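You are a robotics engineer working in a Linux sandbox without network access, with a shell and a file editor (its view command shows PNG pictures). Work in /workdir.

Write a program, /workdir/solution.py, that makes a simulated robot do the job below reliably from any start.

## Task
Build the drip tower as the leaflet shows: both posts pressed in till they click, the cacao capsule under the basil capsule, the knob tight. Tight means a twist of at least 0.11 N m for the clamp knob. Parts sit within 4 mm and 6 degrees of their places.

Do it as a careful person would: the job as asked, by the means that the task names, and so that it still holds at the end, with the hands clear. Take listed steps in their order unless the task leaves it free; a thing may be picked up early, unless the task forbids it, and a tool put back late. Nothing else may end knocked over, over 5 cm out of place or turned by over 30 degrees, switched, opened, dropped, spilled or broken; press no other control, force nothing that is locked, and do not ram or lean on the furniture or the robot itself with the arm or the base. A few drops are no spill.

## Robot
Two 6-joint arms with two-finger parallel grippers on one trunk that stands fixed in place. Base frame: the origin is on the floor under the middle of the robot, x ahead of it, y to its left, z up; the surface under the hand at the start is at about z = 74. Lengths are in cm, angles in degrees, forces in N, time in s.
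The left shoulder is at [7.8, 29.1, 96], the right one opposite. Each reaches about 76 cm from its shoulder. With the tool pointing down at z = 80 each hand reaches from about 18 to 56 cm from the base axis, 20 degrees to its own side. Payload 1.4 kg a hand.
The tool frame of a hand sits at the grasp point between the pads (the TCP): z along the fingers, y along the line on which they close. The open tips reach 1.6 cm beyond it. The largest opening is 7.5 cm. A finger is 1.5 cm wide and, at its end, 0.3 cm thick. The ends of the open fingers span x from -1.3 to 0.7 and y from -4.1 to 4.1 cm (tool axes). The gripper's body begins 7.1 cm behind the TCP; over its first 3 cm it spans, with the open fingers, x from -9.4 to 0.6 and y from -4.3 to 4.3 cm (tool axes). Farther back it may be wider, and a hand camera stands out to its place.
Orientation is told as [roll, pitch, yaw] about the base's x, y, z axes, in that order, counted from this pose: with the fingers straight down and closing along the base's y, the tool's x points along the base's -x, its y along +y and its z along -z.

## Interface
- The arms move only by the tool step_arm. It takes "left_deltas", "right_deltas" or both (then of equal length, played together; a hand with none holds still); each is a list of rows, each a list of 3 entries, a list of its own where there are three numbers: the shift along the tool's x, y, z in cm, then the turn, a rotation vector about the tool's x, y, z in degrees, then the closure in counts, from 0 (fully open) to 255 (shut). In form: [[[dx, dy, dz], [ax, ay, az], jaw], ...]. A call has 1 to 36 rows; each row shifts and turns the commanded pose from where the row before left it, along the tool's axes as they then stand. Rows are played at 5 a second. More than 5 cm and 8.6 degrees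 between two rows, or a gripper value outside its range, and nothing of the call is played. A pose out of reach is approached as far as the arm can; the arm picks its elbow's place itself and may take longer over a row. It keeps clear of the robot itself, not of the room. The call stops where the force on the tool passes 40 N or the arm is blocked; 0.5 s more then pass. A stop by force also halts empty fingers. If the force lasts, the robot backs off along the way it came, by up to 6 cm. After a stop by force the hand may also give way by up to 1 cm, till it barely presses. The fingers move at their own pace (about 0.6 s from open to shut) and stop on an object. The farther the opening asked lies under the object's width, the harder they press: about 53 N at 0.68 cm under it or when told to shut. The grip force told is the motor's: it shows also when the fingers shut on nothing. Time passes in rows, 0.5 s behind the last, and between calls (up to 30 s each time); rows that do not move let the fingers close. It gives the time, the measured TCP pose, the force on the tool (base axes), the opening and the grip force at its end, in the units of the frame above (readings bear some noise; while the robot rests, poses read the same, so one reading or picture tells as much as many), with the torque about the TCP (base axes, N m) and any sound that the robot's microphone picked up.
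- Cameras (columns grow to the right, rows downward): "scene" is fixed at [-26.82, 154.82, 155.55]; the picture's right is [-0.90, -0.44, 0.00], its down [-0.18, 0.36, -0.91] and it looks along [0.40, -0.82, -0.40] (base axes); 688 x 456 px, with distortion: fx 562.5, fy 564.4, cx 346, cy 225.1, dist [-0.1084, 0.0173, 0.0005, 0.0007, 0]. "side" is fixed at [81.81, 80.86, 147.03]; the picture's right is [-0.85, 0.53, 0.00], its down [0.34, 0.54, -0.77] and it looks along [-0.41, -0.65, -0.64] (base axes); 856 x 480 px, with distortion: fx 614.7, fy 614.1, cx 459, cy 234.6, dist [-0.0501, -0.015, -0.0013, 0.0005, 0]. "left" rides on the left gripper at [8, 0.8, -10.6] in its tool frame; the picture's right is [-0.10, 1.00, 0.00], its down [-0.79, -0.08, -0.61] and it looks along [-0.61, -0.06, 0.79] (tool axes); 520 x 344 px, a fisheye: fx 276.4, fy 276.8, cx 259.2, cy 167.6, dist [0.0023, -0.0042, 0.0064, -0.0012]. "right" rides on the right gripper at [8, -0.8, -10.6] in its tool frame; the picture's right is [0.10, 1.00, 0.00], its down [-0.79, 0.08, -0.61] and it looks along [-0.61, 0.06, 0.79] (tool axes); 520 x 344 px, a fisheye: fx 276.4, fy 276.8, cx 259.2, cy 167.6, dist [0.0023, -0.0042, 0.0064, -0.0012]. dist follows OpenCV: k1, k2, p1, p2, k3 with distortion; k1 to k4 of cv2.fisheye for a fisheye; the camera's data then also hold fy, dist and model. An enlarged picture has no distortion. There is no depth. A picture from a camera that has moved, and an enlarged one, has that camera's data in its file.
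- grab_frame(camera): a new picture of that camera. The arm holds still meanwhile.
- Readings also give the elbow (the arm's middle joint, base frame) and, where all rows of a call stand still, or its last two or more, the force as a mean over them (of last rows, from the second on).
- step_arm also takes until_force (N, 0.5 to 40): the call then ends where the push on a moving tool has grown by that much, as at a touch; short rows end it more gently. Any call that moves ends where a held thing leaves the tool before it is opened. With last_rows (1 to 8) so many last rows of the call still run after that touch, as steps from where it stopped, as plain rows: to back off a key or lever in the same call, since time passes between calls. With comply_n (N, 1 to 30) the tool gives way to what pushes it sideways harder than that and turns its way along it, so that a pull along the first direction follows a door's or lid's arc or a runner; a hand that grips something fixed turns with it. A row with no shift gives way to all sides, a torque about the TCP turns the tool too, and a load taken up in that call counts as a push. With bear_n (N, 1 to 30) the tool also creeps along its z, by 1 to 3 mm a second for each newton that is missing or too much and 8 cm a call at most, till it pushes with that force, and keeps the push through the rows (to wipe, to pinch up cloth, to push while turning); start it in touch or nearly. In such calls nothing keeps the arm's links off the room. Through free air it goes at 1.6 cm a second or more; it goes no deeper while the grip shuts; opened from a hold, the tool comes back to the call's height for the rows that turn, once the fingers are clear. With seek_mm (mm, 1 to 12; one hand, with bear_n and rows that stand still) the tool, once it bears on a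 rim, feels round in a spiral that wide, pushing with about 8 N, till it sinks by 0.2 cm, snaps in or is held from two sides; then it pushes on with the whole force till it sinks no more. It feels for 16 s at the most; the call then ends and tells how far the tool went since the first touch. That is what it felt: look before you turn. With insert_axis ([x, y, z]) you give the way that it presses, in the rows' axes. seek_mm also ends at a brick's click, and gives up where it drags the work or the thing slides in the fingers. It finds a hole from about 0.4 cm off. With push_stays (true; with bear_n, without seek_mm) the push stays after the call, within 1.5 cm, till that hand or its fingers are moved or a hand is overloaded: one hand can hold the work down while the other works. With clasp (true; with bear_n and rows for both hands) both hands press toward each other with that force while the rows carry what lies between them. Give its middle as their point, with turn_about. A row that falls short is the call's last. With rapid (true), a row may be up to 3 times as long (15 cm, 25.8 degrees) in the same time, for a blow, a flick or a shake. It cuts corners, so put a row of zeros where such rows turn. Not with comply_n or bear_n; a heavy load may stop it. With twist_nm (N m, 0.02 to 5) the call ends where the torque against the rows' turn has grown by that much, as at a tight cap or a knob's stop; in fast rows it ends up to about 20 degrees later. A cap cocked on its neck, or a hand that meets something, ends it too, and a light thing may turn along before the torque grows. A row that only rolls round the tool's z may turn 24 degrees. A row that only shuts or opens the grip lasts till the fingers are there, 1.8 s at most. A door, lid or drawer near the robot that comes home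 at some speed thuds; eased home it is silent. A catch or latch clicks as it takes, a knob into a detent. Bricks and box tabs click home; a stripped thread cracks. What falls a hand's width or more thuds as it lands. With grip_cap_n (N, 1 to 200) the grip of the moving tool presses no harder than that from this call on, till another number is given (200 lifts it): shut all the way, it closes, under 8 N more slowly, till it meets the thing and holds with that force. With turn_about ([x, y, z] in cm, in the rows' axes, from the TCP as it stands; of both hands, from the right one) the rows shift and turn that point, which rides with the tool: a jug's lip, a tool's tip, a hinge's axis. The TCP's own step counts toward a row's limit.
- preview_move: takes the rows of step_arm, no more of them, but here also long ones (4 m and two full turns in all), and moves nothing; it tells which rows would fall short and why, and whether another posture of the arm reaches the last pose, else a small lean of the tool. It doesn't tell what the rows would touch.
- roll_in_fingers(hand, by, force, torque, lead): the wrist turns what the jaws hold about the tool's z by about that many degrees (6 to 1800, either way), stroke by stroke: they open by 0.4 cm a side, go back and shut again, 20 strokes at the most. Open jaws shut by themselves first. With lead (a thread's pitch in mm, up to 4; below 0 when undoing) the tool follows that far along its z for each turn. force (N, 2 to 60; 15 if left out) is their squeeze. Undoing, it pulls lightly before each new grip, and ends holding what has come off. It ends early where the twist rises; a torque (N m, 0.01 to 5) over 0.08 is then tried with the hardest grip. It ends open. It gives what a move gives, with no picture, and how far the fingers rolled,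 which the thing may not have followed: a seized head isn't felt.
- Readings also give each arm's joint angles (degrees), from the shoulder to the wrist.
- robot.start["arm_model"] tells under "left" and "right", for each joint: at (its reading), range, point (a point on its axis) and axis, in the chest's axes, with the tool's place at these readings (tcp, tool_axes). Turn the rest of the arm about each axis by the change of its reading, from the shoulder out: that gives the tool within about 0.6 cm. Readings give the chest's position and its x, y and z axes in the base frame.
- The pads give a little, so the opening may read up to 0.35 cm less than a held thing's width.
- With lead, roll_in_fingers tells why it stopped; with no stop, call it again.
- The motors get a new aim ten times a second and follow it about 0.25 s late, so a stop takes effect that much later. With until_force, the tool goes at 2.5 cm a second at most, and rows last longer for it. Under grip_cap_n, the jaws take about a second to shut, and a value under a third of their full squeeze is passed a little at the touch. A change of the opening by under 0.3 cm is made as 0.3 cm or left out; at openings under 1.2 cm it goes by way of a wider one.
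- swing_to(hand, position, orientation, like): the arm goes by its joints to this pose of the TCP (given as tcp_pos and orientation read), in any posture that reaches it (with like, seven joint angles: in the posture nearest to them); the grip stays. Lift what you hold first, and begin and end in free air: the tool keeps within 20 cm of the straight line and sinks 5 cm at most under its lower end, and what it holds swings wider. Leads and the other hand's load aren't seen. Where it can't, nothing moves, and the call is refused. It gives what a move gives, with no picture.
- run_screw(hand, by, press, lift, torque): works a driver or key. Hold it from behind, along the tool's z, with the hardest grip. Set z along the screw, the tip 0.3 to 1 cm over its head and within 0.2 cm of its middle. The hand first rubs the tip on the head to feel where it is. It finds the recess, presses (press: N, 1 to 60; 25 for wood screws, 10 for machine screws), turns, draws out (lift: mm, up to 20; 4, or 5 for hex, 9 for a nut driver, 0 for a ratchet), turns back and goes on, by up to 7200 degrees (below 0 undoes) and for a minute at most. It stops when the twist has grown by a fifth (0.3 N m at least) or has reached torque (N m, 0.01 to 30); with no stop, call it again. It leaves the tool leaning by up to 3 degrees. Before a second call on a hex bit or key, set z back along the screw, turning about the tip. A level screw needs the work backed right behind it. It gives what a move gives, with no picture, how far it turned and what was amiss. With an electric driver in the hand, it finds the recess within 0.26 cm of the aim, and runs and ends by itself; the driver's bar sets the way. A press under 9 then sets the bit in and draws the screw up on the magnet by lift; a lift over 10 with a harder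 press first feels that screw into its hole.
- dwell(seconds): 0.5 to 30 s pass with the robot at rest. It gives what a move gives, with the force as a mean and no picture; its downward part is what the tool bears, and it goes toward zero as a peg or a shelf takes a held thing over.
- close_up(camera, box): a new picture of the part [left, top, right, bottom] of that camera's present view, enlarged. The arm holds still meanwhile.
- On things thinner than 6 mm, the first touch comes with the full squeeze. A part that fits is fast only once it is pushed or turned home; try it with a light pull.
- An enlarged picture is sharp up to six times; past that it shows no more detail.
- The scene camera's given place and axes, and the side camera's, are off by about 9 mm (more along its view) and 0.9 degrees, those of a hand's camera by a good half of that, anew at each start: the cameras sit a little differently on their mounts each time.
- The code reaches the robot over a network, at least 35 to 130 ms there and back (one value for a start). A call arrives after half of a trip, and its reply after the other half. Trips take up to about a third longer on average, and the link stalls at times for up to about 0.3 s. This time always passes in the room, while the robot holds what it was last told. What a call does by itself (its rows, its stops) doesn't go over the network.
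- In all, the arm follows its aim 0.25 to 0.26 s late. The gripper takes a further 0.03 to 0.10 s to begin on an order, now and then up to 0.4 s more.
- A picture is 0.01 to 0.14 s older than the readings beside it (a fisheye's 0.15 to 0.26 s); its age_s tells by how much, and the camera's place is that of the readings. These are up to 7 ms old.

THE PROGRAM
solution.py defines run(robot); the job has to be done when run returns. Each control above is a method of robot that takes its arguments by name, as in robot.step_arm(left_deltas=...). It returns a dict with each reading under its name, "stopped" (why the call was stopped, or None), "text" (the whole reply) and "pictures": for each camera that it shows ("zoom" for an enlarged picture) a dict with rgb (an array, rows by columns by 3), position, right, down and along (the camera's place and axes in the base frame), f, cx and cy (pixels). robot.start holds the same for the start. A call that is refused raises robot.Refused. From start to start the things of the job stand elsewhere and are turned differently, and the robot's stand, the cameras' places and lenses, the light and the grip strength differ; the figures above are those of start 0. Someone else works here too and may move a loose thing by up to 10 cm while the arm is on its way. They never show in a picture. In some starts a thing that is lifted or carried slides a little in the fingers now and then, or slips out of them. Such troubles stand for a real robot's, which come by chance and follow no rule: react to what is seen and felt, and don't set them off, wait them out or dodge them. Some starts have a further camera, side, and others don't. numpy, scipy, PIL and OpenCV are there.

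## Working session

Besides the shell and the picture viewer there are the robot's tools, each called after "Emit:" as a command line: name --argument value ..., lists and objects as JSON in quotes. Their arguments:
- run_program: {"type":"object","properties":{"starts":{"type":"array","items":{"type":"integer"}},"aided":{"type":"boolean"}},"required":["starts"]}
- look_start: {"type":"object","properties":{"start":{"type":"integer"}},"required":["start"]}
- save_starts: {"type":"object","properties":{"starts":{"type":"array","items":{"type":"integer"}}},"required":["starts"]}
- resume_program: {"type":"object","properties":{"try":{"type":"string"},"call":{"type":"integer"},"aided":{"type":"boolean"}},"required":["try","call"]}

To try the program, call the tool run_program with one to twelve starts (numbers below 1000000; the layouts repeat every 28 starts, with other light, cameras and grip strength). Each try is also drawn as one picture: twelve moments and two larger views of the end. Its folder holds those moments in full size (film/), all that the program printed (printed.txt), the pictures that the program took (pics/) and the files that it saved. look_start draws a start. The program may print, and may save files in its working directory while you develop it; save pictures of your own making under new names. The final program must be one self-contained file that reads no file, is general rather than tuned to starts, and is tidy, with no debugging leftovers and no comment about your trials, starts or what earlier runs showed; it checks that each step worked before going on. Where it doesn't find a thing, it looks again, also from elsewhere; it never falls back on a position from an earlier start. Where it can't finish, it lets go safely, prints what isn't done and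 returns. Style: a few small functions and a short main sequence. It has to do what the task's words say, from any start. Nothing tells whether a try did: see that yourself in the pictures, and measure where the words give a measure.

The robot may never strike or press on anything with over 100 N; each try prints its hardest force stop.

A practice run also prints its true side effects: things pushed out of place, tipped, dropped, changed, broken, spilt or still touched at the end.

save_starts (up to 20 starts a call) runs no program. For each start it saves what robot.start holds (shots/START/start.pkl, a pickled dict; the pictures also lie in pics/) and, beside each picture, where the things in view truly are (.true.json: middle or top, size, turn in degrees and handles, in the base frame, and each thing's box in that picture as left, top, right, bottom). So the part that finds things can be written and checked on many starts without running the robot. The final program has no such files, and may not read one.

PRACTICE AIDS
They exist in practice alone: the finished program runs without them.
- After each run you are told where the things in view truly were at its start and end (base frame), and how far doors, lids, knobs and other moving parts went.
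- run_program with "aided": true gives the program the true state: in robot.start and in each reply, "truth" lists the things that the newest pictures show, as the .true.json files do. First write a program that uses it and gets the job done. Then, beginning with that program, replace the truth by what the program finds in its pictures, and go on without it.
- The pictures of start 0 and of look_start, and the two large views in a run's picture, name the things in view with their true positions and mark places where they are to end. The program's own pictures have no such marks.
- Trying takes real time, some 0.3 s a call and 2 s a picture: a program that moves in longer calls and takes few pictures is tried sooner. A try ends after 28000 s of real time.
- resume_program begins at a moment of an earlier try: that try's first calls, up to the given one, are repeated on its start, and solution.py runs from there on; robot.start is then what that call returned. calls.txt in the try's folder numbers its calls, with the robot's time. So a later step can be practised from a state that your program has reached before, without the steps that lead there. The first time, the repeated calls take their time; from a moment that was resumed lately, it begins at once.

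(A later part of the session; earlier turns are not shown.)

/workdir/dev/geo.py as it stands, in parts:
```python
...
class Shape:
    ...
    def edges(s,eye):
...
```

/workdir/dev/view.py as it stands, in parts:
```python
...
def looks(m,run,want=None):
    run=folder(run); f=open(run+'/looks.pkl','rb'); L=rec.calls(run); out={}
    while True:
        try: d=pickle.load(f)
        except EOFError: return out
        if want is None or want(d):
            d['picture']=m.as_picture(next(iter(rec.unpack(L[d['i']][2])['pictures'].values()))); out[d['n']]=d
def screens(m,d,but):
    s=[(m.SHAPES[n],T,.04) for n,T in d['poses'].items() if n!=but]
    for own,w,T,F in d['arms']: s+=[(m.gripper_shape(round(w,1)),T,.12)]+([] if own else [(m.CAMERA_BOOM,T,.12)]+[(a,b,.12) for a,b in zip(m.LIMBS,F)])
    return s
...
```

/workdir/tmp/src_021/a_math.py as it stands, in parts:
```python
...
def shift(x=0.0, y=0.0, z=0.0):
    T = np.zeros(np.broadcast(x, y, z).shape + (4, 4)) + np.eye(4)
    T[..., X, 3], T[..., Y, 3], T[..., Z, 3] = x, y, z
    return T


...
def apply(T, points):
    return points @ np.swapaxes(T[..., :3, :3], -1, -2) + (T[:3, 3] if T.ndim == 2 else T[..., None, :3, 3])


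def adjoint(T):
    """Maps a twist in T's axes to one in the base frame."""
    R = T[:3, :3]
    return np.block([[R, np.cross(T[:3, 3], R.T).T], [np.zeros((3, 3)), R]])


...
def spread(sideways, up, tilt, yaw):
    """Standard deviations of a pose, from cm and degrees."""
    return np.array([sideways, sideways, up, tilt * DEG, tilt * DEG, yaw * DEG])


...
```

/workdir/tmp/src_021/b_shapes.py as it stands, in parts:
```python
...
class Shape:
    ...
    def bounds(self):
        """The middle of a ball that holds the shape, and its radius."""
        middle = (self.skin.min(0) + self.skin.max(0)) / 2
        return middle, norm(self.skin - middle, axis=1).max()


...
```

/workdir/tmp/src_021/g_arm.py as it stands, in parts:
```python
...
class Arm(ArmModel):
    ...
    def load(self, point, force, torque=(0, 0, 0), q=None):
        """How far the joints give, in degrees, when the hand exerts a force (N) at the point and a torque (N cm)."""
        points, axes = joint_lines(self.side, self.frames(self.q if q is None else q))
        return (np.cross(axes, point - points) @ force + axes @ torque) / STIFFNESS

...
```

```bash
cd /workdir/src; cat m_build.py z_main.py; cat ../dev/harness.py ../dev/dry.py ../dev/ed.py ../dev/lib.py
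```

```text
# ---------------------------------------------------------------- building the tower

# x and z: the seat on the support; entry and release: how far over its seat the part begins to go in, and is let go
Step = namedtuple('Step', 'name support x z entry release')
LEAFLET = [
    Step(FLASK, BASE, RECESS_X, 2.4, .6, 0), Step(FUNNEL, FLASK, 0, 5.6, .9, 0),
    Step(LONG_POST, BASE, SOCKET_X, .94, 2.06, 0), Step(SMALL_ARM, LONG_POST, 0, 13.57, 1.62, 0),
    Step(SHORT_POST, LONG_POST, 0, 13.2, 2, 0), Step(GLASS, SMALL_ARM, ARM_REACH, -2.42, 2.5, 0),
    Step(FILTER, GLASS, 0, 1.3, 5.6, 0), Step(CACAO, FILTER, 0, .5, 6.75, 4.5), Step(BASIL, FILTER, 0, 2.67, 4.58, 2.3),
    Step(SPREADER, GLASS, 0, 6.3, 2.15, 0), Step(LARGE_ARM, SHORT_POST, 0, 10.35, 1.45, 0),
    Step(KNOB, SHORT_POST, 0, 11.94, 1.15, .7), Step(RESERVOIR, LARGE_ARM, ARM_REACH, -2.22, 2.3, 0),
    Step(LID, RESERVOIR, 0, 6.8, .6, 0), Step(NEEDLE, LID, 0, -4.8, 6.4, 0)]
UNFASTENED = {LONG_POST: .9, SHORT_POST: .9, KNOB: .9}  # how high these may stand till they are pressed or screwed home
CAPSULES = CACAO, BASIL
HOVER = .45


def seat(scene, step):
    """Where the part belongs: on its support, and turned as the base is."""
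    support = scene[step.support]
    if support.shape.symmetry > 4:
        return support.pose @ turn(Z, heading(scene[BASE].pose) - heading(support.pose)) @ shift(step.x, 0, step.z)
    turns = support.pose @ alike(support.shape)
    return turns[np.abs(wrap(heading(turns) - heading(scene[BASE].pose))).argmin()] @ shift(step.x, 0, step.z)


def mouth(scene, step):
    return (seat(scene, step) @ shift(z=step.entry))[:3, 3]


def in_seat(scene, step, high=0):
    thing = scene[step.name]
    miss = inv(seat(scene, step)) @ thing.pose
    turned = thing.shape.symmetry < 24 and abs(wrap(heading(miss), 360 / thing.shape.symmetry)) > 6
    return norm(miss[:2, 3]) < .4 and abs(miss[Z, 3]) < .35 + high and lean(miss) < 6 and not turned


def look_from_both_sides(scene, step, point):
    """Returns whether the part showed, and whether its support did."""
    things = scene[step.support], scene[step.name]
    fits = [look(arm, point, 5, things) for arm in scene.arms]
    return [any(is_seen(thing, fit[thing]) for fit in fits) for thing in things[::-1]]


def line_up(arm, step, spin):
    """Brings the held part right over its seat, by looking from both sides."""
    scene, thing, doubt = arm.scene, arm.held, SLIP
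    for attempt in range(5):
        thing.shake(doubt)
        scene.belief.shake([scene[BASE], *scene.built], scene[BASE].pose, doubt * [.3, .3, 0, 0, 0, .15])
        seen = look_from_both_sides(scene, step, mouth(scene, step) + [0, 0, 1])
        if not all(seen) and doubt[0] > SLIP[0]:
            raise Lost(scene[step.support] if seen[0] else thing)
        doubt = SLIP / 6 if all(seen) else 4 * SLIP
        P = seat(scene, step) @ shift(z=step.entry + HOVER) @ spin
        miss = between(thing.pose, P)
        if all(seen) and attempt and norm(miss[:2]) < .08 and norm(miss[3:]) < 1.5 * DEG:
            return
        if all(seen):
            arm.drop_to(P @ inv(thing.T), thing.T[:3, 3])


def insert(arm, step):
    """Sets the held part into its seat; where it catches on the rim, lifts it and lines it up anew."""
    scene, thing = arm.scene, arm.held
    rise = rise_from(scene, thing, seat(scene, step))
    spin = best_turn(arm, thing, seat(scene, step) @ shift(z=step.release), rise - step.release)
    arm.travel(seat(scene, step) @ shift(z=rise + .5) @ spin @ inv(thing.T))
    arm.aim(seat(scene, step) @ shift(z=step.entry + 1.2) @ spin @ inv(thing.T), .5)
    point = mouth(scene, step)
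    arm.other.opening = FULL_OPENING
    arm.other.travel(viewpoint(arm.other, point, [thing, scene[step.support]], [point - arm.camera[:3, 3]]))
    is_post = thing.shape.symmetry == 4
    for _ in range(4):
        line_up(arm, step, spin)
        P = seat(scene, step) @ shift(z=step.release) @ spin
        if lower(arm, P, P[:3, Z], 12 if is_post else 6, 0 if step.name in CAPSULES else 3) < (1.1 if is_post else .35):
            return
        arm.slide(P @ shift(z=step.entry + 1.2 - step.release) @ inv(thing.T), .5)
    raise Trouble(f'the {thing.name} does not go in')


def shows_at_seat(scene, step, P):
    """Looks for the part at about P; if it does not show, also from other places."""
    thing, sights = scene[step.name], []
    for attempt in range(3):
        thing.put(P, spread(.1, .2, 1.5, 1.5) * (1 + attempt), like=scene[step.support])
        if look_from_both_sides(scene, step, thing.middle)[0]:
            return True
        for arm in scene.arms if attempt < 2 else ():
            sights.append(thing.middle - arm.camera[:3, 3])
            with suppress(Trouble):
                arm.travel(viewpoint(arm, thing.middle, [thing], sights, tilt=15))
    scene.forget(thing)
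    return False


def carry_to_seat(scene, step):
    """Sets the part into its seat, or first moves it to where it can be taken in the right way."""
    thing = scene[step.name]
    ways = ways_to_take(scene, thing, GRIPS[step.name][1], scene.furniture([thing]))
    grasp = plan_transfer(scene, thing, ways, seat(scene, step) @ shift(z=step.release), step.entry - step.release + 2.5)
    if not grasp:
        return set_aside(scene, thing)
    take(thing, grasp)
    insert(grasp.arm, step)
    let_go(grasp.arm, grasp.width)
    if not shows_at_seat(scene, step, seat(scene, step) if step.name in CAPSULES else thing.pose):
        raise Lost(thing)


def press_home(scene, step):
    """Takes the post that stands in its socket and presses it down, harder and harder, till it clicks."""
    post = scene[step.name]
    ways = ways_to_take(scene, post, GRIPS[step.name][1], scene.furniture([post]))
    if not ways:
        raise Trouble(f'the {post.name} cannot be reached')
    arm = ways[0].arm
    reach_for(post, ways[0])
    close_on(post, ways[0], 60)
    arm.relax()
    for force in range(9, 40, 3):
        if not scene.clicked:
            arm.slide(arm.pose, .5, arm.load(post.middle, -force * post.pose[:3, Z]))
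    let_go(arm, ways[0].width)
    sight(arm, post, spread(.1, .2, 1, 1))
    if not scene.clicked:
        raise Trouble(f'the {post.name} does not click')


KNOB_HOLD = shift(z=1.9) @ pointing(0, 45) @ inv(PAD)
KNOB_WIDTH, KNOB_PITCH, KNOB_TWIST = 3, .125, .15


def widest_swing(scene, knob):
    """The arm that can swing farthest round the knob, and the ends of that swing as turns of KNOB_HOLD."""
    angles, swings = np.arange(-150, 151, 2) - heading(knob.pose), []
    for arm in scene.arms:
        q = arm.joints_for(knob.pose @ turn(Z, angles) @ KNOB_HOLD)
        usable = joint_room(q) > 8
        usable[usable] = clearance(arm.balls(q[usable], opening_for(KNOB_WIDTH)), scene.furniture([knob])) > .3
        swings.append((arm, angles[usable]))
    arm, angles = max(swings, key=lambda swing: len(swing[1]))
    if len(angles) < 15:
        raise Trouble('the knob cannot be reached')
    return arm, angles[0], angles[-1]


def swing(arm, knob, start, end, press=0, **options):
    """Swings the hand round the knob. Returns the turn at which it got to, and whether the twist stopped it."""
    q = arm.reach(knob.pose @ turn(Z, start + (end - start) * eased(abs(end - start) / 6)) @ KNOB_HOLD)
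    try:
        arm.play(q + arm.load(knob.middle, (0, 0, -press), q=q), **options)
    except Stopped as stop:
        if 'torque' not in str(stop):
            raise
        return end + wrap(heading(inv(knob.pose) @ arm.pose @ inv(KNOB_HOLD)) - end), True
    return end, False


def screw_tight(scene, step):
    """Turns the knob down its stud, stroke by stroke, till it resists three strokes running."""
    knob, resisted = scene[KNOB], 0
    arm, low, high = widest_swing(scene, knob)
    angle = (low + high) / 2
    grasp = Grasp(0, arm, turn(Z, angle) @ KNOB_HOLD, KNOB_WIDTH)
    reach_for(knob, grasp)
    for _ in range(int(3600 / (high - low))):
        start, _ = swing(arm, knob, angle, (low + high) / 2 if resisted else high)
        close_on(knob, grasp, 15)
        angle, stopped = swing(arm, knob, start, low, 3, twist_nm=KNOB_TWIST)
        arm.relax()
        arm.set_opening(opening_for(KNOB_WIDTH))
        gap = (inv(seat(scene, step)) @ knob.pose)[Z, 3]
        knob.T = knob.T @ shift(z=-np.clip(gap, 0, KNOB_PITCH * (start - angle) / 360))
        resisted = resisted + 1 if stopped else 0
        if resisted == 3:
            break
    swing(arm, knob, angle, (low + high) / 2)
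    let_go(arm, KNOB_WIDTH)
    sight(arm, knob, spread(.05, .3, 1, 1))
    if resisted < 3:
        raise Trouble('the knob does not get tight')


# ---------------------------------------------------------------- the job

def explore(scene):
    """Surveys the table, and once more from other places while something is missing."""
    for stray in (0, 1, 1):
        if not scene[BASE].known:
            learn_scene(scene, survey_all(scene, stray))
        elif len(scene.known()) < len(SHAPES):
            search_views(scene, survey_all(scene, stray), WHOLE_TABLE)
    if not scene[BASE].known:
        raise Trouble('the base cannot be found')


def find_again(scene, step, thing):
    """A part that was lost over its seat may have fallen in."""
    P = seat(scene, step) @ shift(z=step.release * (step.name == KNOB))
    if not (thing.name == step.name and norm((thing.pose - P)[:2, 3]) < 3 and shows_at_seat(scene, step, P)):
        scene.lost = None
        search(scene, thing)


def advance(scene, step):
    """Makes the next move toward having this step of the leaflet done."""
    thing = scene[step.name]
    if missing := [other for other in (scene[BASE], scene.lost, thing) if other and not other.known]:
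        return find_again(scene, step, missing[0])
    if not scene.built and not base_is_near(scene):
        return bring_base_nearer(scene)
    if not in_seat(scene, step, UNFASTENED.get(step.name, 0)):
        return carry_to_seat(scene, step)
    if step.name == KNOB:
        screw_tight(scene, step)
    elif step.name in UNFASTENED and not scene.clicked:
        press_home(scene, step)
    if in_seat(scene, step):
        scene.built.append(thing)


def persist(scene, step):
    """Goes on till the step is done, and gets the hands clear after each move that fails."""
    failures, failed = 0, False
    for _ in range(40):
        try:
            clear_hands(scene) if failed else advance(scene, step)
            failed = False
        except Trouble as trouble:
            print(f'{step.name}: {trouble}')
            failures, failed = failures + 1, True
            if isinstance(trouble, Lost) and not trouble.thing.holder and trouble.thing not in scene.built:
                scene.forget(trouble.thing)
        if scene[step.name] in scene.built:
            return
        if failures > 8:
            break
    raise Trouble(f'the {step.name} could not be built in')


def build(scene):
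    for step in LEAFLET[len(scene.built):]:
        persist(scene, step)


def withdraw(scene):
    """Leaves both hands empty and clear of the tower."""
    with suppress(Trouble):
        clear_hands(scene)
    for arm in scene.arms:
        with suppress(Trouble):
            arm.park()


def run(robot):
    scene = Scene()
    for name in ('left', 'right'):
        Arm(robot, scene, name)
    try:
        explore(scene)
        build(scene)
    except Trouble as trouble:
        print(f'Giving up, as {trouble}. Not done:', ', '.join(step.name for step in LEAFLET[len(scene.built):]))
    withdraw(scene)
"""dev: runs the src program with a trace and checkpoints"""
import os; os.environ['OMP_NUM_THREADS']=os.environ['OPENBLAS_NUM_THREADS']='1'
import resource,sys,glob,pickle,time,traceback,json,shutil,re,numpy as np
import lib,rec
np.set_printoptions(precision=2,suppress=True,linewidth=220,legacy='1.25')
CFG=json.load(open('/workdir/dev/cfg.json'))
def save(sc,path):
    R=sc.arms[0].robot
    for a in sc.arms: a.robot=None
    pickle.dump(sc,open(path,'wb'))
    for a in sc.arms: a.robot=R
def restore(m,path,robot):
    sc=pickle.load(open(path,'rb'))
    for a in sc.arms: a.robot=robot
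    for t in sc.things.values(): t.shape=m.SHAPES[t.name]; t.__dict__.setdefault('origin',None)
    for a in sc.arms: a.__dict__.setdefault('sent',m.links(a.side,a.command)[6])
    for k,v in dict(tried=[],clicked=False,lost=None).items(): sc.__dict__.setdefault(k,v)
    return sc
def instrument(m,robot,S,out,checkpoints=True):
    def say(*a): print(f"{robot.n+S['n0']:4d}",' '*S['depth'],*a,file=out,flush=True); S['t']=robot.last.get('t',S['t'])
    m.say=say
    def short(x):
        if isinstance(x,(m.Thing,m.Arm,m.Step)): return x.name
        if isinstance(x,m.Grasp): return f'{x.arm.name} tilt{180-m.lean(x.T):.0f} cost{x.cost:.1f}'
        if isinstance(x,float): return f'{x:.2f}'
        return ''
    def trace(owner,name,after=None,before=None,quiet=False):
        if not hasattr(owner,name): return
        f=getattr(owner,name)
        def w(*a,**k):
            if before: before(*a)
            if not quiet: say(name,*filter(None,map(short,a)))
            S['depth']+=1
            try: r=f(*a,**k)
            except m.Trouble as e:
                if not getattr(e,'told',0): say('!!',type(e).__name__,e); e.told=1
                raise
            finally: S['depth']-=1
            try:
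                if after: after(r,*a,**(k if name=='slide' else {}))
            except Exception as e: say('trace error',name,repr(e))
            return r
        setattr(owner,name,w)
    def ck(sc,*a):
        if not any(x.held for x in sc.arms) and S['depth']==0:
            if 't' not in robot.last: sc.arms[0].rest(.5)
            if checkpoints: save(sc,f"ck_{robot.n+S['n0']}_{robot.last['t']:.1f}.pkl")
    def true(th):
        t=robot.truth.get(th.name)
        return f"true {t['centre']} yaw{t['yaw']} tilt{t['tilt']} z{t['foot_top_z']}" if t and CFG.get('truth') else ''
    def on_look(r,arm,p,rad,first=()): say(' look',arm.name,*[f'{t.name.split()[-1][:4]}:{f.score:.2f}/{f.count}' for t,f in r.items() if f.count>=10 or t in first])
    def on_play(r,arm,*a):
        r=robot.last; extra=[l for l in r['text'].split('\n') if not re.match(r'(t:|left|right|chest|stops so far)',l)]
        if extra: say(' TEXT',extra)
    def on_slide(r,arm,T,step=1,load=0):
        r=robot.last
        if np.any(load): say(' push',m.between(arm.pose,T)*[1,1,1,57,57,57],'F',r[arm.name+'_wrist_force'],'w',arm.width,f'z {arm.pose[2,3]:.2f}',(f'foot {arm.held.pose[:3,3]} lean {m.lean(arm.held.pose):.1f}' if arm.held else ''))
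    def on_seated(r,sc,st,*a):
        th=sc[st.name]; d=m.inv(m.seat(sc,st))@th.pose; say(' seated',th.name,r,d[:3,3],f'lean {m.lean(d):.1f} yaw {m.heading(d):.1f} z {th.pose[2,3]:.2f}',true(th))
    def on_learn(r,sc,*a): say('missing',[t.name for t in sc.things.values() if not t.known],'leaning',[(t.name,round(m.lean(t.T))) for t in sc.known() if m.lean(t.T)>4])
    trace(m,'advance',before=ck)
    for n in('search','set_aside','put_down','put_back','clear_hands','insert','let_go','line_up','pull_nearer','survey_all'): trace(m,n)
    for n in('press_home','screw_tight'): trace(m,n,after=on_seated)
    trace(m,'swing',after=lambda r,a,k,s,e,*x:x and say(f' swing {s:.0f}->{r[0]:.0f} {r[1]}',m.between(k.pose@m.turn(2,r[0]),a.pose@m.inv(m.KNOB_HOLD))*[1,1,1,57,57,57],robot.last[a.name+'_moment'],true(k)),quiet=True)
    trace(m,'search_views',after=on_learn,quiet=True)
    trace(m,'take',after=lambda r,th,g:say(' held',f'w {g.arm.width} f {g.arm.squeeze}',m.between(m.inv(g.T),th.T)*[1,1,1,57,57,57]))
    trace(m,'drag',after=lambda r,a,b,h,w:say(' base',b.pose[:2,3],f'{m.heading(b.pose):.0f}','wanted',w[-1],true(b)))
    trace(m,'lower',after=lambda r,a,P,*x:say(f' lowered to {r:.2f}',(a.held.pose-P)[:2,3],true(a.held)),quiet=True)
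    trace(m.Arm,'wiggle',after=lambda r,a,*x:say(f' wiggle -> z {a.pose[2,3]:.2f}',a.held.pose[:3,3]),quiet=True)
    trace(m.Arm,'drop_to',before=lambda a,T,tip:S.update(d=m.apply(T,tip)-m.apply(a.pose,tip),k=robot.n),after=lambda r,a,T,tip:say(' drop',S['d'],'x',robot.n-S['k'],'->',m.apply(T,tip)-m.apply(a.pose,tip)),quiet=True)
    trace(m,'look',after=on_look,quiet=True); trace(m,'shows_at_seat',after=on_seated,quiet=True); trace(m,'learn_scene',after=on_learn,quiet=True)
    looks=open(S.get('looks','looks.pkl'),'wb')
    def on_watch(r,sc,arm,p,things):
        if p is S.get('snap'):
            back=m.inv(arm.camera); pickle.dump(dict(n=robot.n+S['n0'],i=robot.n,arm=arm.name,poses={t.name:back@t.pose for t in sc.known()},held={t.name for t in sc.known() if t.holder},
                arms=[(a is arm,a.width,back@a.pose,back@a.frames(a.q)[1:3]) for a in sc.arms],fits={t.name:(f.score,f.count) for t,f in r.items()}),looks); looks.flush()
    trace(m.Arm,'snap',after=lambda r,*a:S.update(snap=r.picture),quiet=True); trace(m.Scene,'watch',after=on_watch,quiet=True)
    trace(m.Arm,'play',after=on_play,quiet=True); trace(m.Arm,'slide',after=on_slide,quiet=True)
def begin(m,robot,S):
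    if not robot.start['t']:
        sc=m.Scene(); [m.Arm(robot,sc,n) for n in('left','right')]; return sc
    dt=lambda f:abs(float(f.split('_')[-1][:-4])-robot.start['t'])
    for f in sorted([f for f in sorted(glob.glob("/workdir/runs/*/ck_*.pkl"),reverse=True) if dt(f)<10],key=lambda f:round(dt(f))):
        sc=restore(m,f,robot); q=[a.q for a in sc.arms]
        for a in sc.arms: a.read(robot.start)
        if np.abs(np.subtract(q,[a.q for a in sc.arms])).max()<1: S['n0']=int(os.path.basename(f).split('_')[1]); return sc
    raise SystemExit('no checkpoint')
def job(m,sc):
    try:
        if not sc[m.BASE].known: m.explore(sc)
        m.build(sc)
    finally: m.withdraw(sc)
def run(robot):
    shutil.copytree('/workdir/src','src',dirs_exist_ok=True); m=lib.load(os.path.abspath('src')); robot=rec.Recorder(robot); S=dict(depth=0,n0=0,t=0); t0=time.time()
    sc=begin(m,robot,S); instrument(m,robot,S,open('log.txt','w'))
    if CFG.get('stop'): m.LEAFLET[:]=m.LEAFLET[:CFG['stop']]
    try:
        if CFG.get('extra'): exec(open('/workdir/dev/'+CFG['extra']).read(),{**m.__dict__,'sc':sc,'robot':robot,'m':m})
        else: job(m,sc)
        print('finished')
    except Exception as e: m.say(traceback.format_exc()); print('ended:',repr(e))
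    print(len(sc.built),'built; calls',robot.n,f'wall {time.time()-t0:.0f} cpu {time.process_time():.0f} MB {resource.getrusage(0).ru_maxrss//1000}'); save(sc,'end.pkl')
"""planning only: perfect robot, no vision"""
from off import *
import traceback
class Fake:
    Refused=KeyError
    def __init__(s,start): s.start=start; s.n=0
def setup(n):
    st=pickle.load(open(f'/workdir/shots/{n}/start.pkl','rb')); sc=Scene(); R=Fake(st); arms=[Arm(R,sc,k) for k in('left','right')]; tr=truth(n)
    for k,t in tr.items():
        T=tpose(t)
        if k==RESERVOIR and t['tilt']>5:
            near=min((x for x in tr if x!=k),key=lambda x:norm(np.subtract(tr[x]['centre'],t['centre']))); d=np.subtract(tr[near]['centre'],t['centre'])
            W=turn(Z,np.degrees(np.arctan2(d[1],d[0])) if t['tilt']<50 else 200)@turn(Y,t['tilt']); T=shift(*(np.array(t['centre'])-apply(W,SHAPES[k].bounds[0]))[:2],74-apply(W,SHAPES[k].skin)[:,2].min())@W
        sc[k].put(T,np.zeros(6))
    d=np.subtract(tr[NEEDLE]['centre'],tr[LONG_POST]['centre'])
    sc[POST_RACK].put(shift(*tr[SHORT_POST]['centre'][:2],74)@turn(Z,np.degrees(np.arctan2(d[1],d[0]))),np.zeros(6))
    sc[FUNNEL_RACK].put(shift(*tr[FUNNEL]['centre'][:2],74)@turn(Z,tr[FUNNEL]['yaw']),np.zeros(6))
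    for a in arms: a.q=a.command=a.joints_for(a.home)
    return sc
def play(s,path,**k):
    s.robot.n+=1; s.command=path[-1]; s.q=path[-1]-s.bias; s.width=s.opening if s.opening>0 else s.want
    if k.get('twist_nm'): s.scene[KNOB].T=seat(s.scene,LEAFLET[11]); raise Stopped('torque')
Arm.rest=lambda s,t:None
Arm.play=play
SL=Arm.slide; Arm.slide=lambda s,T,step=1,load=0:(SL(s,T,step),setattr(s.scene,'clicked',s.scene.clicked or np.any(load)))
m.sight=lambda *a:None; m.look_from_both_sides=lambda *a:(True,True)
out=[]
m.shows_at_seat=lambda sc,st,P:(sc[st.name].put(seat(sc,st),np.zeros(6)),True)[1]
m.print=lambda *a:out.append('!!'+' '.join(a))
PD=m.put_down

m.lower=lambda a,P,*x:(a.slide(P@inv(a.held.T)),0)[1]
def wrapf(name,f):
    g=getattr(m,name)
    def w(*a,**k): f(*a,**k); return g(*a,**k)
    setattr(m,name,w)
def ft(th,g):
    out.append(f"{th.name.split()[0 if th.name in(CACAO,BASIL,LONG_POST,SHORT_POST,SMALL_ARM,LARGE_ARM) else -1][:5]}:{g.arm.name[0]}{180-lean(g.T):.0f}({g.cost:.0f})")
wrapf('take',ft); wrapf('reach_for',lambda t,g:setattr(g.arm,'want',g.width)); wrapf('put_down',lambda a,P:out.append(f'>({P[0,3]:.0f},{P[1,3]:.0f})')); wrapf('drag',lambda a,b,h,w:(setattr(a,'want',2.8),out.append(f'drag:{a.name[0]}{180-lean(h):.0f}x{len(w)}')))
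if __name__=='__main__':
  for n in map(int,sys.argv[1:]):
    sc=setup(n); out.clear(); t=time.time()
    try:
        m.build(sc); m.withdraw(sc)
    except Trouble as e: out.append('FAIL '+str(e)+' @'+'/'.join(f.name for f in traceback.extract_tb(e.__traceback__)[3:]))
    print(n,f'{time.time()-t:.0f}s',*out,flush=True)
import re
def sub(f,a,b):
    s=open('/workdir/src/'+f).read(); assert s.count(a)==1,(f,a,s.count(a)); open('/workdir/src/'+f,'w').write(s.replace(a,b))
def func(f,name,new):
    s=open('/workdir/src/'+f).read(); m=re.search(r'^( *)def '+name+r'\(.*?(?=\n\n\1\S|\n\n\n|\Z)',s,re.S|re.M); assert m,name
    open('/workdir/src/'+f,'w').write((s[:m.start()]+new.strip('\n')+('\n' if m.end()==len(s) else '')+s[m.end():]).replace('\n\n\n\n\n','\n\n').replace('\n\n\n\n','\n\n'))
"""dev: load the src modules into one namespace (file names kept for tracebacks)"""
import glob, sys, types, os
def load(root='/workdir/src'):
    m=types.ModuleType('tower'); sys.modules['tower']=m
    for f in sorted(glob.glob(root+'/[a-z]_*.py')): exec(compile(open(f).read(),f,'exec'),m.__dict__)
    return m
```

```bash
cd /workdir/dev; cat t18.py t19.py view.py off.py rec.py; ls ../runs | tail -30; df -h /workdir | tail -1; cat sba.py | head -80
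```

```text
"""score percentiles of close looks per part"""
from off import *
import collections
S=collections.defaultdict(list)
for f in [f for r in sys.argv[1:] for f in glob.glob(f'../runs/{r}*/looks.pkl')]:
    f=open(f,'rb')
    while True:
        try: d=pickle.load(f)
        except EOFError: break
        for k,(n,(s,c)) in enumerate(d['fits'].items()):
            if k<2 and c>=25 and norm(d['poses'].get(n,np.eye(4)*99)[:3,3])<30: S[n,n in d['held']].append(s)
for k in sorted(S): print(k,len(S[k]),np.percentile(S[k],[0,3,10,50]))
"""list low-score looks; SHOW=1 draws the first of each kind"""
from off import *
import view,os
ims=[]
for run in [os.path.basename(f) for r in sys.argv[2:] for f in sorted(glob.glob(f'../runs/{r}*'))]:
    f=open(f'../runs/{run}/looks.pkl','rb'); seen={}
    while True:
        try: d=pickle.load(f)
        except EOFError: break
        for k,(n,(s,c)) in enumerate(d['fits'].items()):
            if k<2 and c>=25 and s<float(sys.argv[1]) and (n in d['held'] or k==0): seen.setdefault((n,n in d['held']),[]).append((d['n'],d['arm'][0],round(s,2)))
    for k,v in seen.items(): print(run,k,len(v),*[f'{a}{b}:{c}' for a,b,c in v[:7]])
"""dev: view.py run call.. : overlays the present shapes on the looks at those calls (RAW=1: no overlay; FIT=name: refit first; K scale; C columns)"""
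import os,sys,glob,cv2,pickle,numpy as np
import harness as H, lib, rec
def folder(run): return sorted(glob.glob('/workdir/runs/'+run+'*'))[0]
def replay(run,extra=None,src=None,log='/dev/null',looks='/dev/null',at=0,hook=None):
    run=folder(run); m=lib.load(src or run+'/src'); R=rec.Replay(run); S=dict(depth=0,n0=0,t=0,looks=looks)
    if R.start['t']: sc=H.begin(m,R,S)
    if at or not R.start['t']:
        n,f=[c for c in sorted((int(os.path.basename(f).split('_')[1]),f) for f in glob.glob(run+'/ck_*')) if c[0]<=at or not at][-1 if at else 0]
        R.n=n-S['n0']; R.last=R.log[R.n][2]; sc=H.restore(m,f,R)
    H.instrument(m,R,S,open(log,'w'),False)
    if hook: hook(m,sc,lambda:R.n+S['n0'])
    try: exec(open('/workdir/dev/'+extra).read(),{**m.__dict__,'sc':sc,'robot':R,'m':m}) if extra else m.build(sc)
    except (rec.End,m.Trouble) as e: print('replay:',repr(e))
    return m,sc
def looks(m,run,want=None):
    run=folder(run); f=open(run+'/looks.pkl','rb'); L=rec.calls(run); out={}
    while True:
        try: d=pickle.load(f)
        except EOFError: return out
        if want is None or want(d):
            d['picture']=m.as_picture(next(iter(rec.unpack(L[d['i']][2])['pictures'].values()))); out[d['n']]=d
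def screens(m,d,but):
    s=[(m.SHAPES[n],T,.04) for n,T in d['poses'].items() if n!=but]
    for own,w,T,F in d['arms']: s+=[(m.gripper_shape(round(w,1)),T,.12)]+([] if own else [(m.CAMERA_BOOM,T,.12)]+[(a,b,.12) for a,b in zip(m.LIMBS,F)])
    return s
def draw(m,d,k=1,only=None,raw=False,shape=None):
    p=d['picture']; im=cv2.resize((255*(p.rgb[:,:,::-1]/255)**.8).astype(np.uint8),None,fx=k,fy=k,interpolation=cv2.INTER_CUBIC)
    for n,T in () if raw else d['poses'].items():
        if only and n!=only: continue
        sh=shape or m.SHAPES[n]; P,_=m.visible_edges(p,sh,T,screens(m,d,n)+[(sh,T,-.03)])
        for x,y in p.pixels(m.apply(T,P)): cv2.circle(im,(int((x*k+(k-1)/2)*16),int((y*k+(k-1)/2)*16)),18,(255,0,255),-1,cv2.LINE_AA,4)
    cv2.putText(im,str(d['n']),(3,14),0,.5,(255,0,0)); return im
def sheet(ims,cols,path='/workdir/tmp/a.png'):
    h,w=max(i.shape[0] for i in ims),max(i.shape[1] for i in ims); ims=[cv2.copyMakeBorder(i,0,h-i.shape[0],0,w-i.shape[1],0) for i in ims]; ims+=[ims[0]*0]*(-len(ims)%cols)
    cv2.imwrite(path,np.vstack([np.hstack(ims[i:i+cols]) for i in range(0,len(ims),cols)]))
if __name__=='__main__':
    m=lib.load(); want=list(map(int,sys.argv[2:])); D=looks(m,sys.argv[1],lambda d:d['n'] in want)
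    sheet([draw(m,D[n],float(os.environ.get('K',1)),raw=os.environ.get('RAW')) for n in want if n in D],min(len(D),int(os.environ.get('C',3))))
import sys,time,pickle,glob; sys.path.insert(0,'/workdir/dev')
import lib,rec,numpy as np,cv2,json
np.set_printoptions(precision=2,suppress=True,linewidth=200)
m=lib.load(); globals().update({k:v for k,v in m.__dict__.items() if not k.startswith('__')})
def truth(s):
    th={}
    for f in glob.glob(f'/workdir/shots/{s}/pics/*.true.json'):
        for t in json.load(open(f))['things']: th[t['name']]=t
    return th
def tpose(t):
    T=shift(*t['centre'][:2],t['foot_top_z'][0])@turn(Z,t['yaw'])
    return T@shift({SMALL_ARM:-5.2,LARGE_ARM:-5.35}.get(t['name'],0))
def load_views(run):
    log=rec.calls(run)
    class R:
        start=rec.unpack(log[0][2])
        def grab_frame(**k): return R.r
        close_up=grab_frame
    sc=Scene(); arms={n:Arm(R,sc,n) for n in('left','right')}; whole=[]; enl=[]
    for k,a,r in log[1:]:
        if k=='step_arm':
            for x in sc.arms: x.read(r)
        else: R.r=rec.unpack(r); (whole if k=='grab_frame' else enl).append(arms[a['camera']].snap())
    return sc,whole,enl,{t['name']:t for t in R.start['truth']}
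def overlay(sc,view,k=1,things=None,gam=.8):
    with view:
        p=view.picture; im=cv2.resize((255*(p.rgb[:,:,::-1]/255)**gam).astype(np.uint8),None,fx=k,fy=k,interpolation=cv2.INTER_CUBIC)
        for t in things or sc.known():
            T=inv(view.arm.camera)@t.pose; P,_=visible_edges(p,t.shape,T,sc.screens(view.arm,[t])+[(t.shape,T,-.03)])
            for x,y in p.pixels(apply(T,P)): cv2.circle(im,(int((x*k+(k-1)/2)*16),int((y*k+(k-1)/2)*16)),14,(255,0,255),-1,cv2.LINE_AA,4)
    return im
def sheet(ims,cols,path='/workdir/tmp/a.png'):
    h,w=max(i.shape[0] for i in ims),max(i.shape[1] for i in ims); ims=[cv2.copyMakeBorder(i,0,h-i.shape[0],0,w-i.shape[1],0) for i in ims]; ims+=[ims[0]*0]*(-len(ims)%cols)
    cv2.imwrite(path,np.vstack([np.hstack(ims[i:i+cols]) for i in range(0,len(ims),cols)]))
"""dev: recorder / replayer of robot replies"""
import pickle, cv2, numpy as np, time, os
def pack(r):
    r=dict(r)
    if r.get('pictures'): r['pictures']={k:{**p,'rgb':cv2.imencode('.png',p['rgb'],[cv2.IMWRITE_PNG_COMPRESSION,1])[1]} for k,p in r['pictures'].items()}
    return r
def unpack(r):
    r=dict(r)
    if r.get('pictures'): r['pictures']={k:{**p,'rgb':cv2.imdecode(p['rgb'],1)} for k,p in r['pictures'].items()}
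    return r
class Recorder:
    def __init__(s,robot,path='calls.pkl'):
        s.robot,s.start,s.Refused,s.n,s.last=robot,robot.start,robot.Refused,0,robot.start; s.f=open(path,'wb'); pickle.dump(('start',{},pack(robot.start)),s.f); s.truth={}; s.note(robot.start)
    def note(s,r):
        for t in r.get('truth') or []: s.truth[t['name']]=t
    def __getattr__(s,name):
        if name.startswith('_'): raise AttributeError(name)
        def call(**kw):
            r=getattr(s.robot,name)(**kw); s.n+=1; s.last=r; s.note(r); pickle.dump((name,kw,pack(r)),s.f); s.f.flush(); return r
        return call
def calls(run):
    f=open(run+'/calls.pkl','rb'); out=[]
    while True:
        try: out.append(pickle.load(f))
        except (EOFError,pickle.UnpicklingError): return out
class End(BaseException): pass
class Replay:
    class Refused(Exception): pass
    def __init__(s,run,n=0,stop=10**9):
        s.log=calls(run); s.start=s.last=unpack(s.log[0][2]); s.n=n; s.stop=min(stop,len(s.log)-1); s.truth={}; s.note(s.start)
    note=Recorder.note
    def __getattr__(s,name):
        if name.startswith('_'): raise AttributeError(name)
        def call(**kw):
            if s.n>=s.stop: raise End('end')
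            s.n+=1; k,a,r=s.log[s.n]
            if k!=name: raise End(f'diverged at {s.n}: {k} recorded, {name} asked')
            s.last=unpack(r); s.note(r); return s.last
        return call
007_start0
007_start15
007_start4
008_start4
009_start4
010_start4
011_start0
011_start13
011_start19
011_start5
012_start0
012_start14
013_start1
013_start3
014_start1
015_start1
015_start4
016_start1
016_start4
017_start1
017_start4
018_start1
019_start1
020_start1
021_start12
021_start17
021_start2
021_start29
021_start32
021_start9
/dev/vda        252G  4.7G   77G   6% /
"""dev: bundle adjustment of a part's measures over recorded looks"""
import view,numpy as np,sys,cv2
np.set_printoptions(precision=3,suppress=True,linewidth=220,legacy='1.25')
m=view.lib.load(); S=m.Shape; CACHE={}
def get(run):
    if run not in CACHE: CACHE[run]=view.looks(m,run)
    return CACHE[run]
rng=np.random.default_rng(0)
def heavy(d,name,sh,T,C,n=12):
    f=m.Fit(d['picture'],sh,T,C,view.screens(m,d,name))
    if f.count<10: return f
    best=(f.score,f.T,f.info)
    for k in range(n):
        f.T=best[1] if k%2 else T; f.refine(d['picture'],[8,5,12][k%3],64); f.STARTS=rng.normal(size=(64,6))
        f.edges=m.visible_edges(d['picture'],sh,f.T,view.screens(m,d,name)+[(sh,f.T,-.03)])
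        if len(f.edges[0])<10: break
        f.refine(d['picture'],3,64); f.refine(d['picture'],0,1)
        if f.score>best[0]: best=(f.score,f.T,f.info)
    f.score,f.T,f.info=best; return f
def adjust(name,make,p0,groups,sig=.1,show=True,k=1,cols=4,wide=(.25,3),verbose=True,coarse=True):
    """groups: (run, calls); the looks of a group show the part at one place (in the hand or on the table)"""
    p0=np.array(p0,float); p=p0.copy(); sig=np.broadcast_to(sig,p.shape); V=[]
    for g,(run,calls) in enumerate(groups):
        D=get(run); first=D[calls[0]]
        def anchor(d):
            if name in d['held']: return min(d['arms'],key=lambda a:np.linalg.norm((m.inv(a[2])@d['poses'][name])[:3,3]))[2]
            return d['poses'][m.BASE]
        G=m.inv(anchor(first))@first['poses'][name]
        sh=make(*p); C=np.diag(m.spread(wide[0],wide[0],wide[1],wide[1])**2); L=m.adjoint(m.shift(*sh.bounds[0])); C=L@C@L.T; floor=np.diag(m.spread(.06,.06,.2,.2)**2)
        for n in calls:
            d=D[n]; f=heavy(d,name,sh,anchor(d)@G,C+floor)
            if f.count>=10: K=C@m.inv(C+floor+f.noise()); G=G@m.twist(K@(m.between(anchor(d)@G,f.T)+f.remainder())); C=C-K@C
            if verbose: print(n,f'{f.score:.2f}',end='; ')
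        for n in calls: d=dict(D[n]); d['poses']=dict(d['poses']); V.append((g,d,anchor(d)@G))
    n=len(p); N=n+6*len(groups)+6*len(V); x=np.zeros(N)
    W=1/np.r_[np.maximum(sig,1e-5),np.tile(m.spread(wide[0],wide[0],wide[1],wide[1]),len(groups)),np.tile(m.spread(.05,.05,.15,.15),len(V))]**2
    def pose(i): g,d,T=V[i]; return T@m.twist(x[n+6*g:n+6*g+6]+x[N-6*len(V)+6*i:][:6])
    for it,(lev,sg) in enumerate(([(1,2)]*3+[(1,1.5)]*2)*coarse+[(0,2)]*3+[(0,1.2)]*6):
        A=np.diag(W); b=-W*x; sh=make(*(p0+x[:n])); shs=[make(*(p0+x[:n]+1e-5*e)) for e in np.eye(n)]; sc=[]
        for i,(g,d,_) in enumerate(V):
            T=pose(i); d['poses'][name]=T; pic=d['picture']
            for _ in range(lev): pic=pic.half
            eye=m.inv(T)[:3,3]; P,Dn=sh.outline(eye); sight=(P-eye)/np.linalg.norm(P-eye,axis=1)[:,None]
            keep=pic.shows(pic.pixels(m.apply(T,P)))&(np.abs((sight*Dn).sum(1))<.97)&~m.hidden(m.apply(T,P),np.zeros(3),view.screens(m,d,name)+[(sh,T,-.03)])
            if keep.sum()<8: sc.append(0); continue
            px,nr,Jp=m.project(pic,T,P[keep],Dn[keep]); pl,cl=pic.crossings(px,nr,int(3*sg)+1,sh.faint); ww=cl*np.exp(-.5*(pl/sg)**2); tt=ww.sum(1); off,w=(ww*pl).sum(1)/(tt+1e-9),tt/(tt+.15); J=np.zeros((len(px),N))
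            for j,s2 in enumerate(shs):
                P2=s2.outline(eye)[0]
                if len(P2)==len(P): J[:,j]=((P2-P)[keep]*Jp[:,:3]).sum(1)*1e5
            J[:,n+6*g:n+6*g+6]=Jp; J[:,N-6*len(V)+6*i:][:,:6]=Jp
            A+=(J.T*w)@J; b+=J.T@(w*off*1.15); sc.append((w*np.exp(-.25*off**2)).mean()/.85)
        x+=np.linalg.solve(A,b)
    sd=np.sqrt(np.diag(m.inv(A))[:n]); p=p0+x[:n]
    print(name,' '.join(f'{a}={v:.3f}({1000*s:.0f})' for a,v,s in zip(make.__code__.co_varnames,p,sd)),'\n   scores',np.round(sc,2))
    import pickle,os; R=pickle.load(open('/workdir/tmp/ref.pkl','rb')) if os.path.exists('/workdir/tmp/ref.pkl') else {}
    R[name]=[(groups[g][0],d['n'],d['poses'][name],s) for (g,d,_),s in zip(V,sc)]; pickle.dump(R,open('/workdir/tmp/ref.pkl','wb'))
    if show: view.sheet([view.draw(m,d,k,name,shape=make(*p)) for _,d,_ in V][:show if show>1 else 99],cols)
    return p
```

```bash
cd /workdir/dev; export OMP_NUM_THREADS=1 OPENBLAS_NUM_THREADS=1; python t18.py 021; cat s3.py; python view.py 021_start17 623 624 625 626; ./lg 021_start17 600 660 | cut -c1-200
```

```text
('basil capsule', False) 15 [0.8  0.81 0.84 0.88]
('basil capsule', True) 30 [0.87 0.9  0.9  0.94]
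('cacao capsule', False) 23 [0.33 0.44 0.68 0.91]
('cacao capsule', True) 37 [0.81 0.82 0.87 0.94]
('clamp knob', False) 42 [0.56 0.61 0.64 0.76]
('clamp knob', True) 38 [0.78 0.79 0.84 0.92]
('drip funnel', False) 22 [0.68 0.7  0.73 0.82]
('drip funnel', True) 38 [0.71 0.73 0.75 0.87]
('drip spreader', False) 31 [0.2  0.25 0.78 0.85]
('drip spreader', True) 31 [0.84 0.85 0.86 0.89]
('funnel rack', False) 6 [0.76 0.78 0.82 0.89]
('infusion glass', False) 99 [0.66 0.73 0.78 0.85]
('infusion glass', True) 33 [0.74 0.78 0.84 0.9 ]
('large ring arm', False) 163 [0.1  0.32 0.44 0.82]
('large ring arm', True) 103 [0.48 0.51 0.54 0.87]
('long post', False) 40 [0.82 0.83 0.86 0.9 ]
('long post', True) 35 [0.83 0.85 0.87 0.92]
('post rack', False) 32 [0.68 0.71 0.73 0.85]
('reservoir lid', False) 53 [0.67 0.73 0.77 0.83]
('reservoir lid', True) 55 [0.71 0.75 0.8  0.87]
('rum reservoir', False) 85 [0.44 0.61 0.81 0.85]
('rum reservoir', True) 32 [0.39 0.53 0.71 0.78]
('short post', False) 49 [0.75 0.77 0.82 0.89]
('short post', True) 41 [0.77 0.82 0.84 0.91]
('small flask', False) 64 [0.65 0.69 0.75 0.9 ]
('small flask', True) 34 [0.78 0.79 0.81 0.85]
('small ring arm', False) 63 [0.65 0.68 0.74 0.83]
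('small ring arm', True) 52 [0.46 0.46 0.49 0.79]
('stem filter', False) 21 [0.78 0.8  0.83 0.88]
('stem filter', True) 37 [0.85 0.86 0.88 0.95]
('tower base', False) 109 [0.71 0.73 0.74 0.85]
('valve needle', False) 35 [0.89 0.89 0.9  0.95]
('valve needle', True) 36 [0.94 0.94 0.95 0.98]
from sba import *
A,B='013_start1','014_start1'; out=[]
def go(*a,**k):
    adjust(*a,show=4,k=.75,verbose=False,**k); out.append(cv2.imread('/workdir/tmp/a.png'))
def post(w,zp,zs,wt,zt,wp): return S(4).block(w,w,zp,zs,count=5,uprights=12).block(wt,wt,zs,zt,count=4).block(wp,wp,0,zp,count=3,ends=(1,0))
go(m.LONG_POST,lambda w,zp,zs,wt,zt,wp,wh:post(w,zp,zs,wt,zt,wp).rectangle(wh,wh,zt,count=4),[2.8,2.1,13.6,1.88,15.2,1.35,1.41],[(B,[532,535,538]),(B,[516,519]),(B,[524,542])],[.005,.1,.1,.05,.03,.05,.05])
go(m.SHORT_POST,lambda w,zp,zs,wt,zt,wp,rs,h:post(w,zp,zs,wt,zt,wp).lathe((rs,zt),(rs,h),joined=[0]),[2.8,2.1,10.35,1.88,11.8,1.35,.36,13.1],[(B,[495,498,501]),(B,[479,482]),(B,[487,505])],[.005,.1,.1,.05,.1,.05,.05,.03])
def arm(w,h,wi,R,outer,inner,t,n,top):
    s=S(1).block(w,w,0,h,count=5,bore=1.1).rectangle(wi,wi,h,count=4).lathe((outer,0),(outer,t),sharp=(0,1),x=R,bore=inner).circle(inner,0,R).circle(top,t,R)
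    for y in (-n/2,n/2):
        for z in (0,t): s.line((1.6,y,z),(R-outer,y,z))
    return s.solid(m.corners(3.6,n,0,3.3),m.corners(3.6,n,t,3.3))
go(m.SMALL_ARM,arm,[3.2,1.6,2.1,8.5,3.5,2.7,1.0,1.8,2.8],[(B,[570,573,576]),(B,[554,557]),(B,[562,580])],[.02,.03,.05,.02,.02,.05,.05,.05,.08])
print([ (n,list(d['fits'])[:1]) for n,d in get(A).items() if n<200])
go(m.BASE,lambda w,d,h,z1,r,x,ws,xs,r2,ws2:S(1).block(w,d,0,h,count=20,uprights=4,ends=(0,1),bore=r,at=x).rectangle(w,d,z1,count=20).circle(r,h,x).circle(r2,h,x).rectangle(ws,ws,h,xs,4).rectangle(ws2,ws2,h,xs,4),[20,11.6,3,2.4,3.0,3.5,1.42,-5,3.1,1.7],[(A,[n]) for n in (211,212,161,190,355,356)if n in get(A)],[.01,.01,.02,.05,.05,.05,.05,.05,.08,.1],wide=(.1,.5))
view.sheet(out,1)
 600 look left filt:.95/10 caps:.96/38 glas:.86/65 post:.97/15 arm:.91/31
 601 look right filt:.88/16 caps:.97/52 glas:.91/80 post:.98/18 post:1.02/21 arm:.89/75
 602 drop [.11 -.02 -.04] x 1 -> [. .01 -.06]
 607 lowered to .12 [.08 -.01] true [36.9, -1.7, 93.5] yaw-29.0 tilt1 z[92.4, 94.6]
 607 let_go right 4.28
 612 look left filt:.85/16 caps:.00/0 glas:.87/95 post:.61/12 arm:.70/80
 613 look right filt:.82/25 caps:.00/9 base:.87/43 flas:.75/28 funn:.68/26 glas:.77/89 post:.74/24 arm:.81/93
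 617 look left filt:.00/2 caps:.00/0 funn:.87/42 glas:.86/101 arm:.80/57
 618 look right filt:.87/21 caps:.00/6 base:.94/23 flas:.79/20 funn:.74/41 glas:.87/88 post:.67/12 arm:.82/72
 623 look left filt:.64/17 caps:.00/0 base:.40/32 flas:.46/13 funn:.34/48 glas:.44/102 post:.96/10 arm:.29/60
 624 look right filt:.00/8 caps:.00/0 funn:.86/48 glas:.87/92 arm:.79/69
 624 seated cacao capsule False [-.05 .01 -.01] lean .2 yaw .0 z 87.82 true [36.7, -1.7, 88.9] yaw-30.0 tilt1 z[87.8, 90.0]
 624 !! Lost the cacao capsule is not where it was
 624 clear_hands
 626 advance cacao capsule
 627 look left filt:.66/15 caps:.00/0 base:.41/35 flas:.52/13 funn:.29/48 glas:.45/103 arm:.24/60
 628 look right filt:.00/8 caps:.00/0 funn:.85/48 glas:.87/93 arm:.76/69
 632 look left filt:.83/17 caps:.00/0 base:1.01/14 funn:.70/47 glas:.79/101 arm:.68/70
 633 look right filt:.00/8 caps:.00/0 funn:.87/50 glas:.91/100 post:.98/32 arm:.79/90
 637 look left filt:.73/15 caps:.00/0 funn:.80/45 glas:.88/102 arm:.70/70
 638 look right filt:.84/20 caps:.00/6 base:.94/20 flas:.70/19 funn:.78/40 glas:.87/92 post:.84/17 arm:.75/82
 638 seated cacao capsule False [-.02 . .01] lean .3 yaw -.0 z 87.84 true [36.7, -1.7, 88.9] yaw-30.0 tilt1 z[87.8, 90.0]
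 638 search cacao capsule
 651 missing ['cacao capsule'] leaning []
 651 survey_all
```

View /workdir/tmp/a.png

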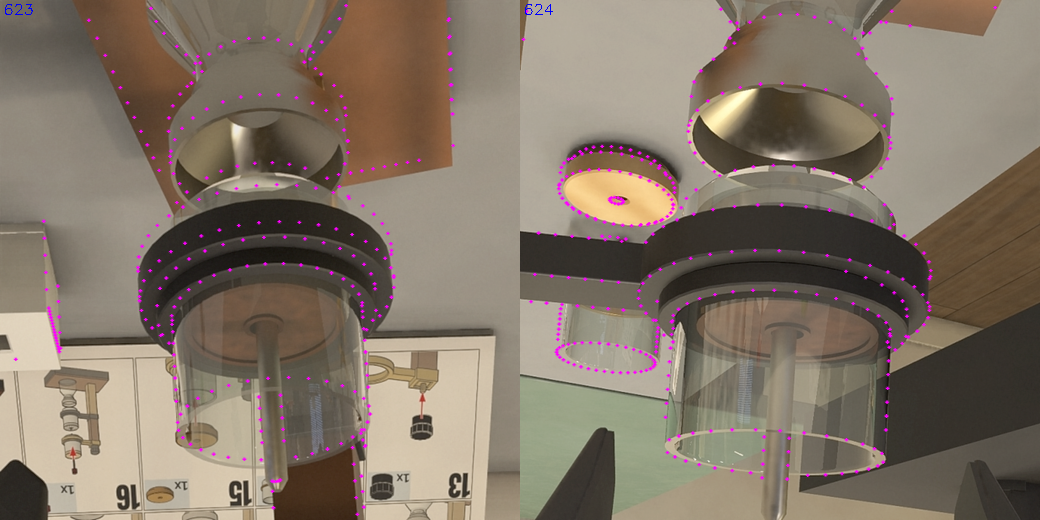

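```bash
cd /workdir/dev; export OMP_NUM_THREADS=1 OPENBLAS_NUM_THREADS=1; cat > t20.py <<'E'
"""offline variants of the fit on recorded looks"""
import view,numpy as np,sys,collections,pickle,os
np.set_printoptions(precision=2,suppress=True,linewidth=220,legacy='1.25')
m=view.lib.load(); GL=(m.GLASS,m.RESERVOIR,m.FLASK)
S=collections.defaultdict(list); rng=np.random.default_rng(0)
def scr(d,n,clear):
    dd=dict(d); dd['poses']={k:T for k,T in d['poses'].items() if not(clear and k in GL)}; return view.screens(m,dd,n)
for run in sys.argv[1:]:
    D=view.looks(m,run,lambda d:d['n']%3==0 or any('caps' in k for k in list(d['fits'])[:2]))
    for n,d in D.items():
        for name in list(d['fits'])[:2]:
            if name not in d['poses']: continue
            T=d['poses'][name]; sh=m.SHAPES[name]; pic=d['picture']
            if np.linalg.norm(T[:3,3])>35: continue
            L=m.adjoint(m.shift(*sh.bounds[0])); C=L@np.diag(m.spread(.1,.1,1,1)**2)@L.T
            f0=m.Fit(pic,sh,T,C,scr(d,name,0)); f1=m.Fit(pic,sh,T,C,scr(d,name,1))
            if f1.count<10: continue
            mag=pic.focal[0]/np.linalg.norm(m.apply(T,f1.edges[0]),axis=1).mean()
            f2=m.Fit(pic.half,sh,T,C,scr(d,name,1))
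            v=rng.normal(size=3); W=T@m.shift(*(1.5*v/np.linalg.norm(v)))
            g1=m.Fit(pic,sh,W,C,scr(d,name,1)); g2=m.Fit(pic.half,sh,W,C,scr(d,name,1))
            S[name,name in d['held']].append((mag,f0.score if f0.count>=10 else np.nan,f1.score,f2.score,g1.score,g2.score,f0.count,f1.count,n))
pickle.dump(dict(S),open('/workdir/tmp/t20_%s.pkl'%sys.argv[1],'wb'))
E
(python t20.py 021_start17 021_start2 021_start9 & python t20.py 021_start29 021_start32 021_start12; wait); python - <<'E'
import pickle,glob,numpy as np,collections
np.set_printoptions(precision=2,suppress=True,linewidth=220,legacy='1.25')
S=collections.defaultdict(list)
for f in glob.glob('/workdir/tmp/t20_*.pkl'):
    for k,v in pickle.load(open(f,'rb')).items(): S[k]+=v
for k in sorted(S):
    a=np.array(S[k]); P=lambda c,q:np.nanpercentile(a[:,c],q)
    print(f'{k[0][:14]:14}',int(k[1]),len(a),'mag',P(0,[10,90]).round(),'old',P(1,[5,50]),'clear',P(2,[5,50]),'half',P(3,[5,50]),'false',P(4,[50,95]),P(5,[50,95]))
E
```

```text
Traceback (most recent call last):
  File "/workdir/dev/t20.py", line 9, in <module>
    D=view.looks(m,run,lambda d:d['n']%3==0 or any('caps' in k for k in list(d['fits'])[:2]))
  File "/workdir/dev/view.py", line 22, in looks
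    d['picture']=m.as_picture(next(iter(rec.unpack(L[d['i']][2])['pictures'].values()))); out[d['n']]=d
                              ~~~~^^^^^^^^^^^^^^^^^^^^^^^^^^^^^^^^^^^^^^^^^^^^^^^^^^^^^
StopIteration
Traceback (most recent call last):
  File "/workdir/dev/t20.py", line 9, in <module>
    D=view.looks(m,run,lambda d:d['n']%3==0 or any('caps' in k for k in list(d['fits'])[:2]))
  File "/workdir/dev/view.py", line 22, in looks
    d['picture']=m.as_picture(next(iter(rec.unpack(L[d['i']][2])['pictures'].values()))); out[d['n']]=d
                              ~~~~^^^^^^^^^^^^^^^^^^^^^^^^^^^^^^^^^^^^^^^^^^^^^^^^^^^^^
StopIteration
```

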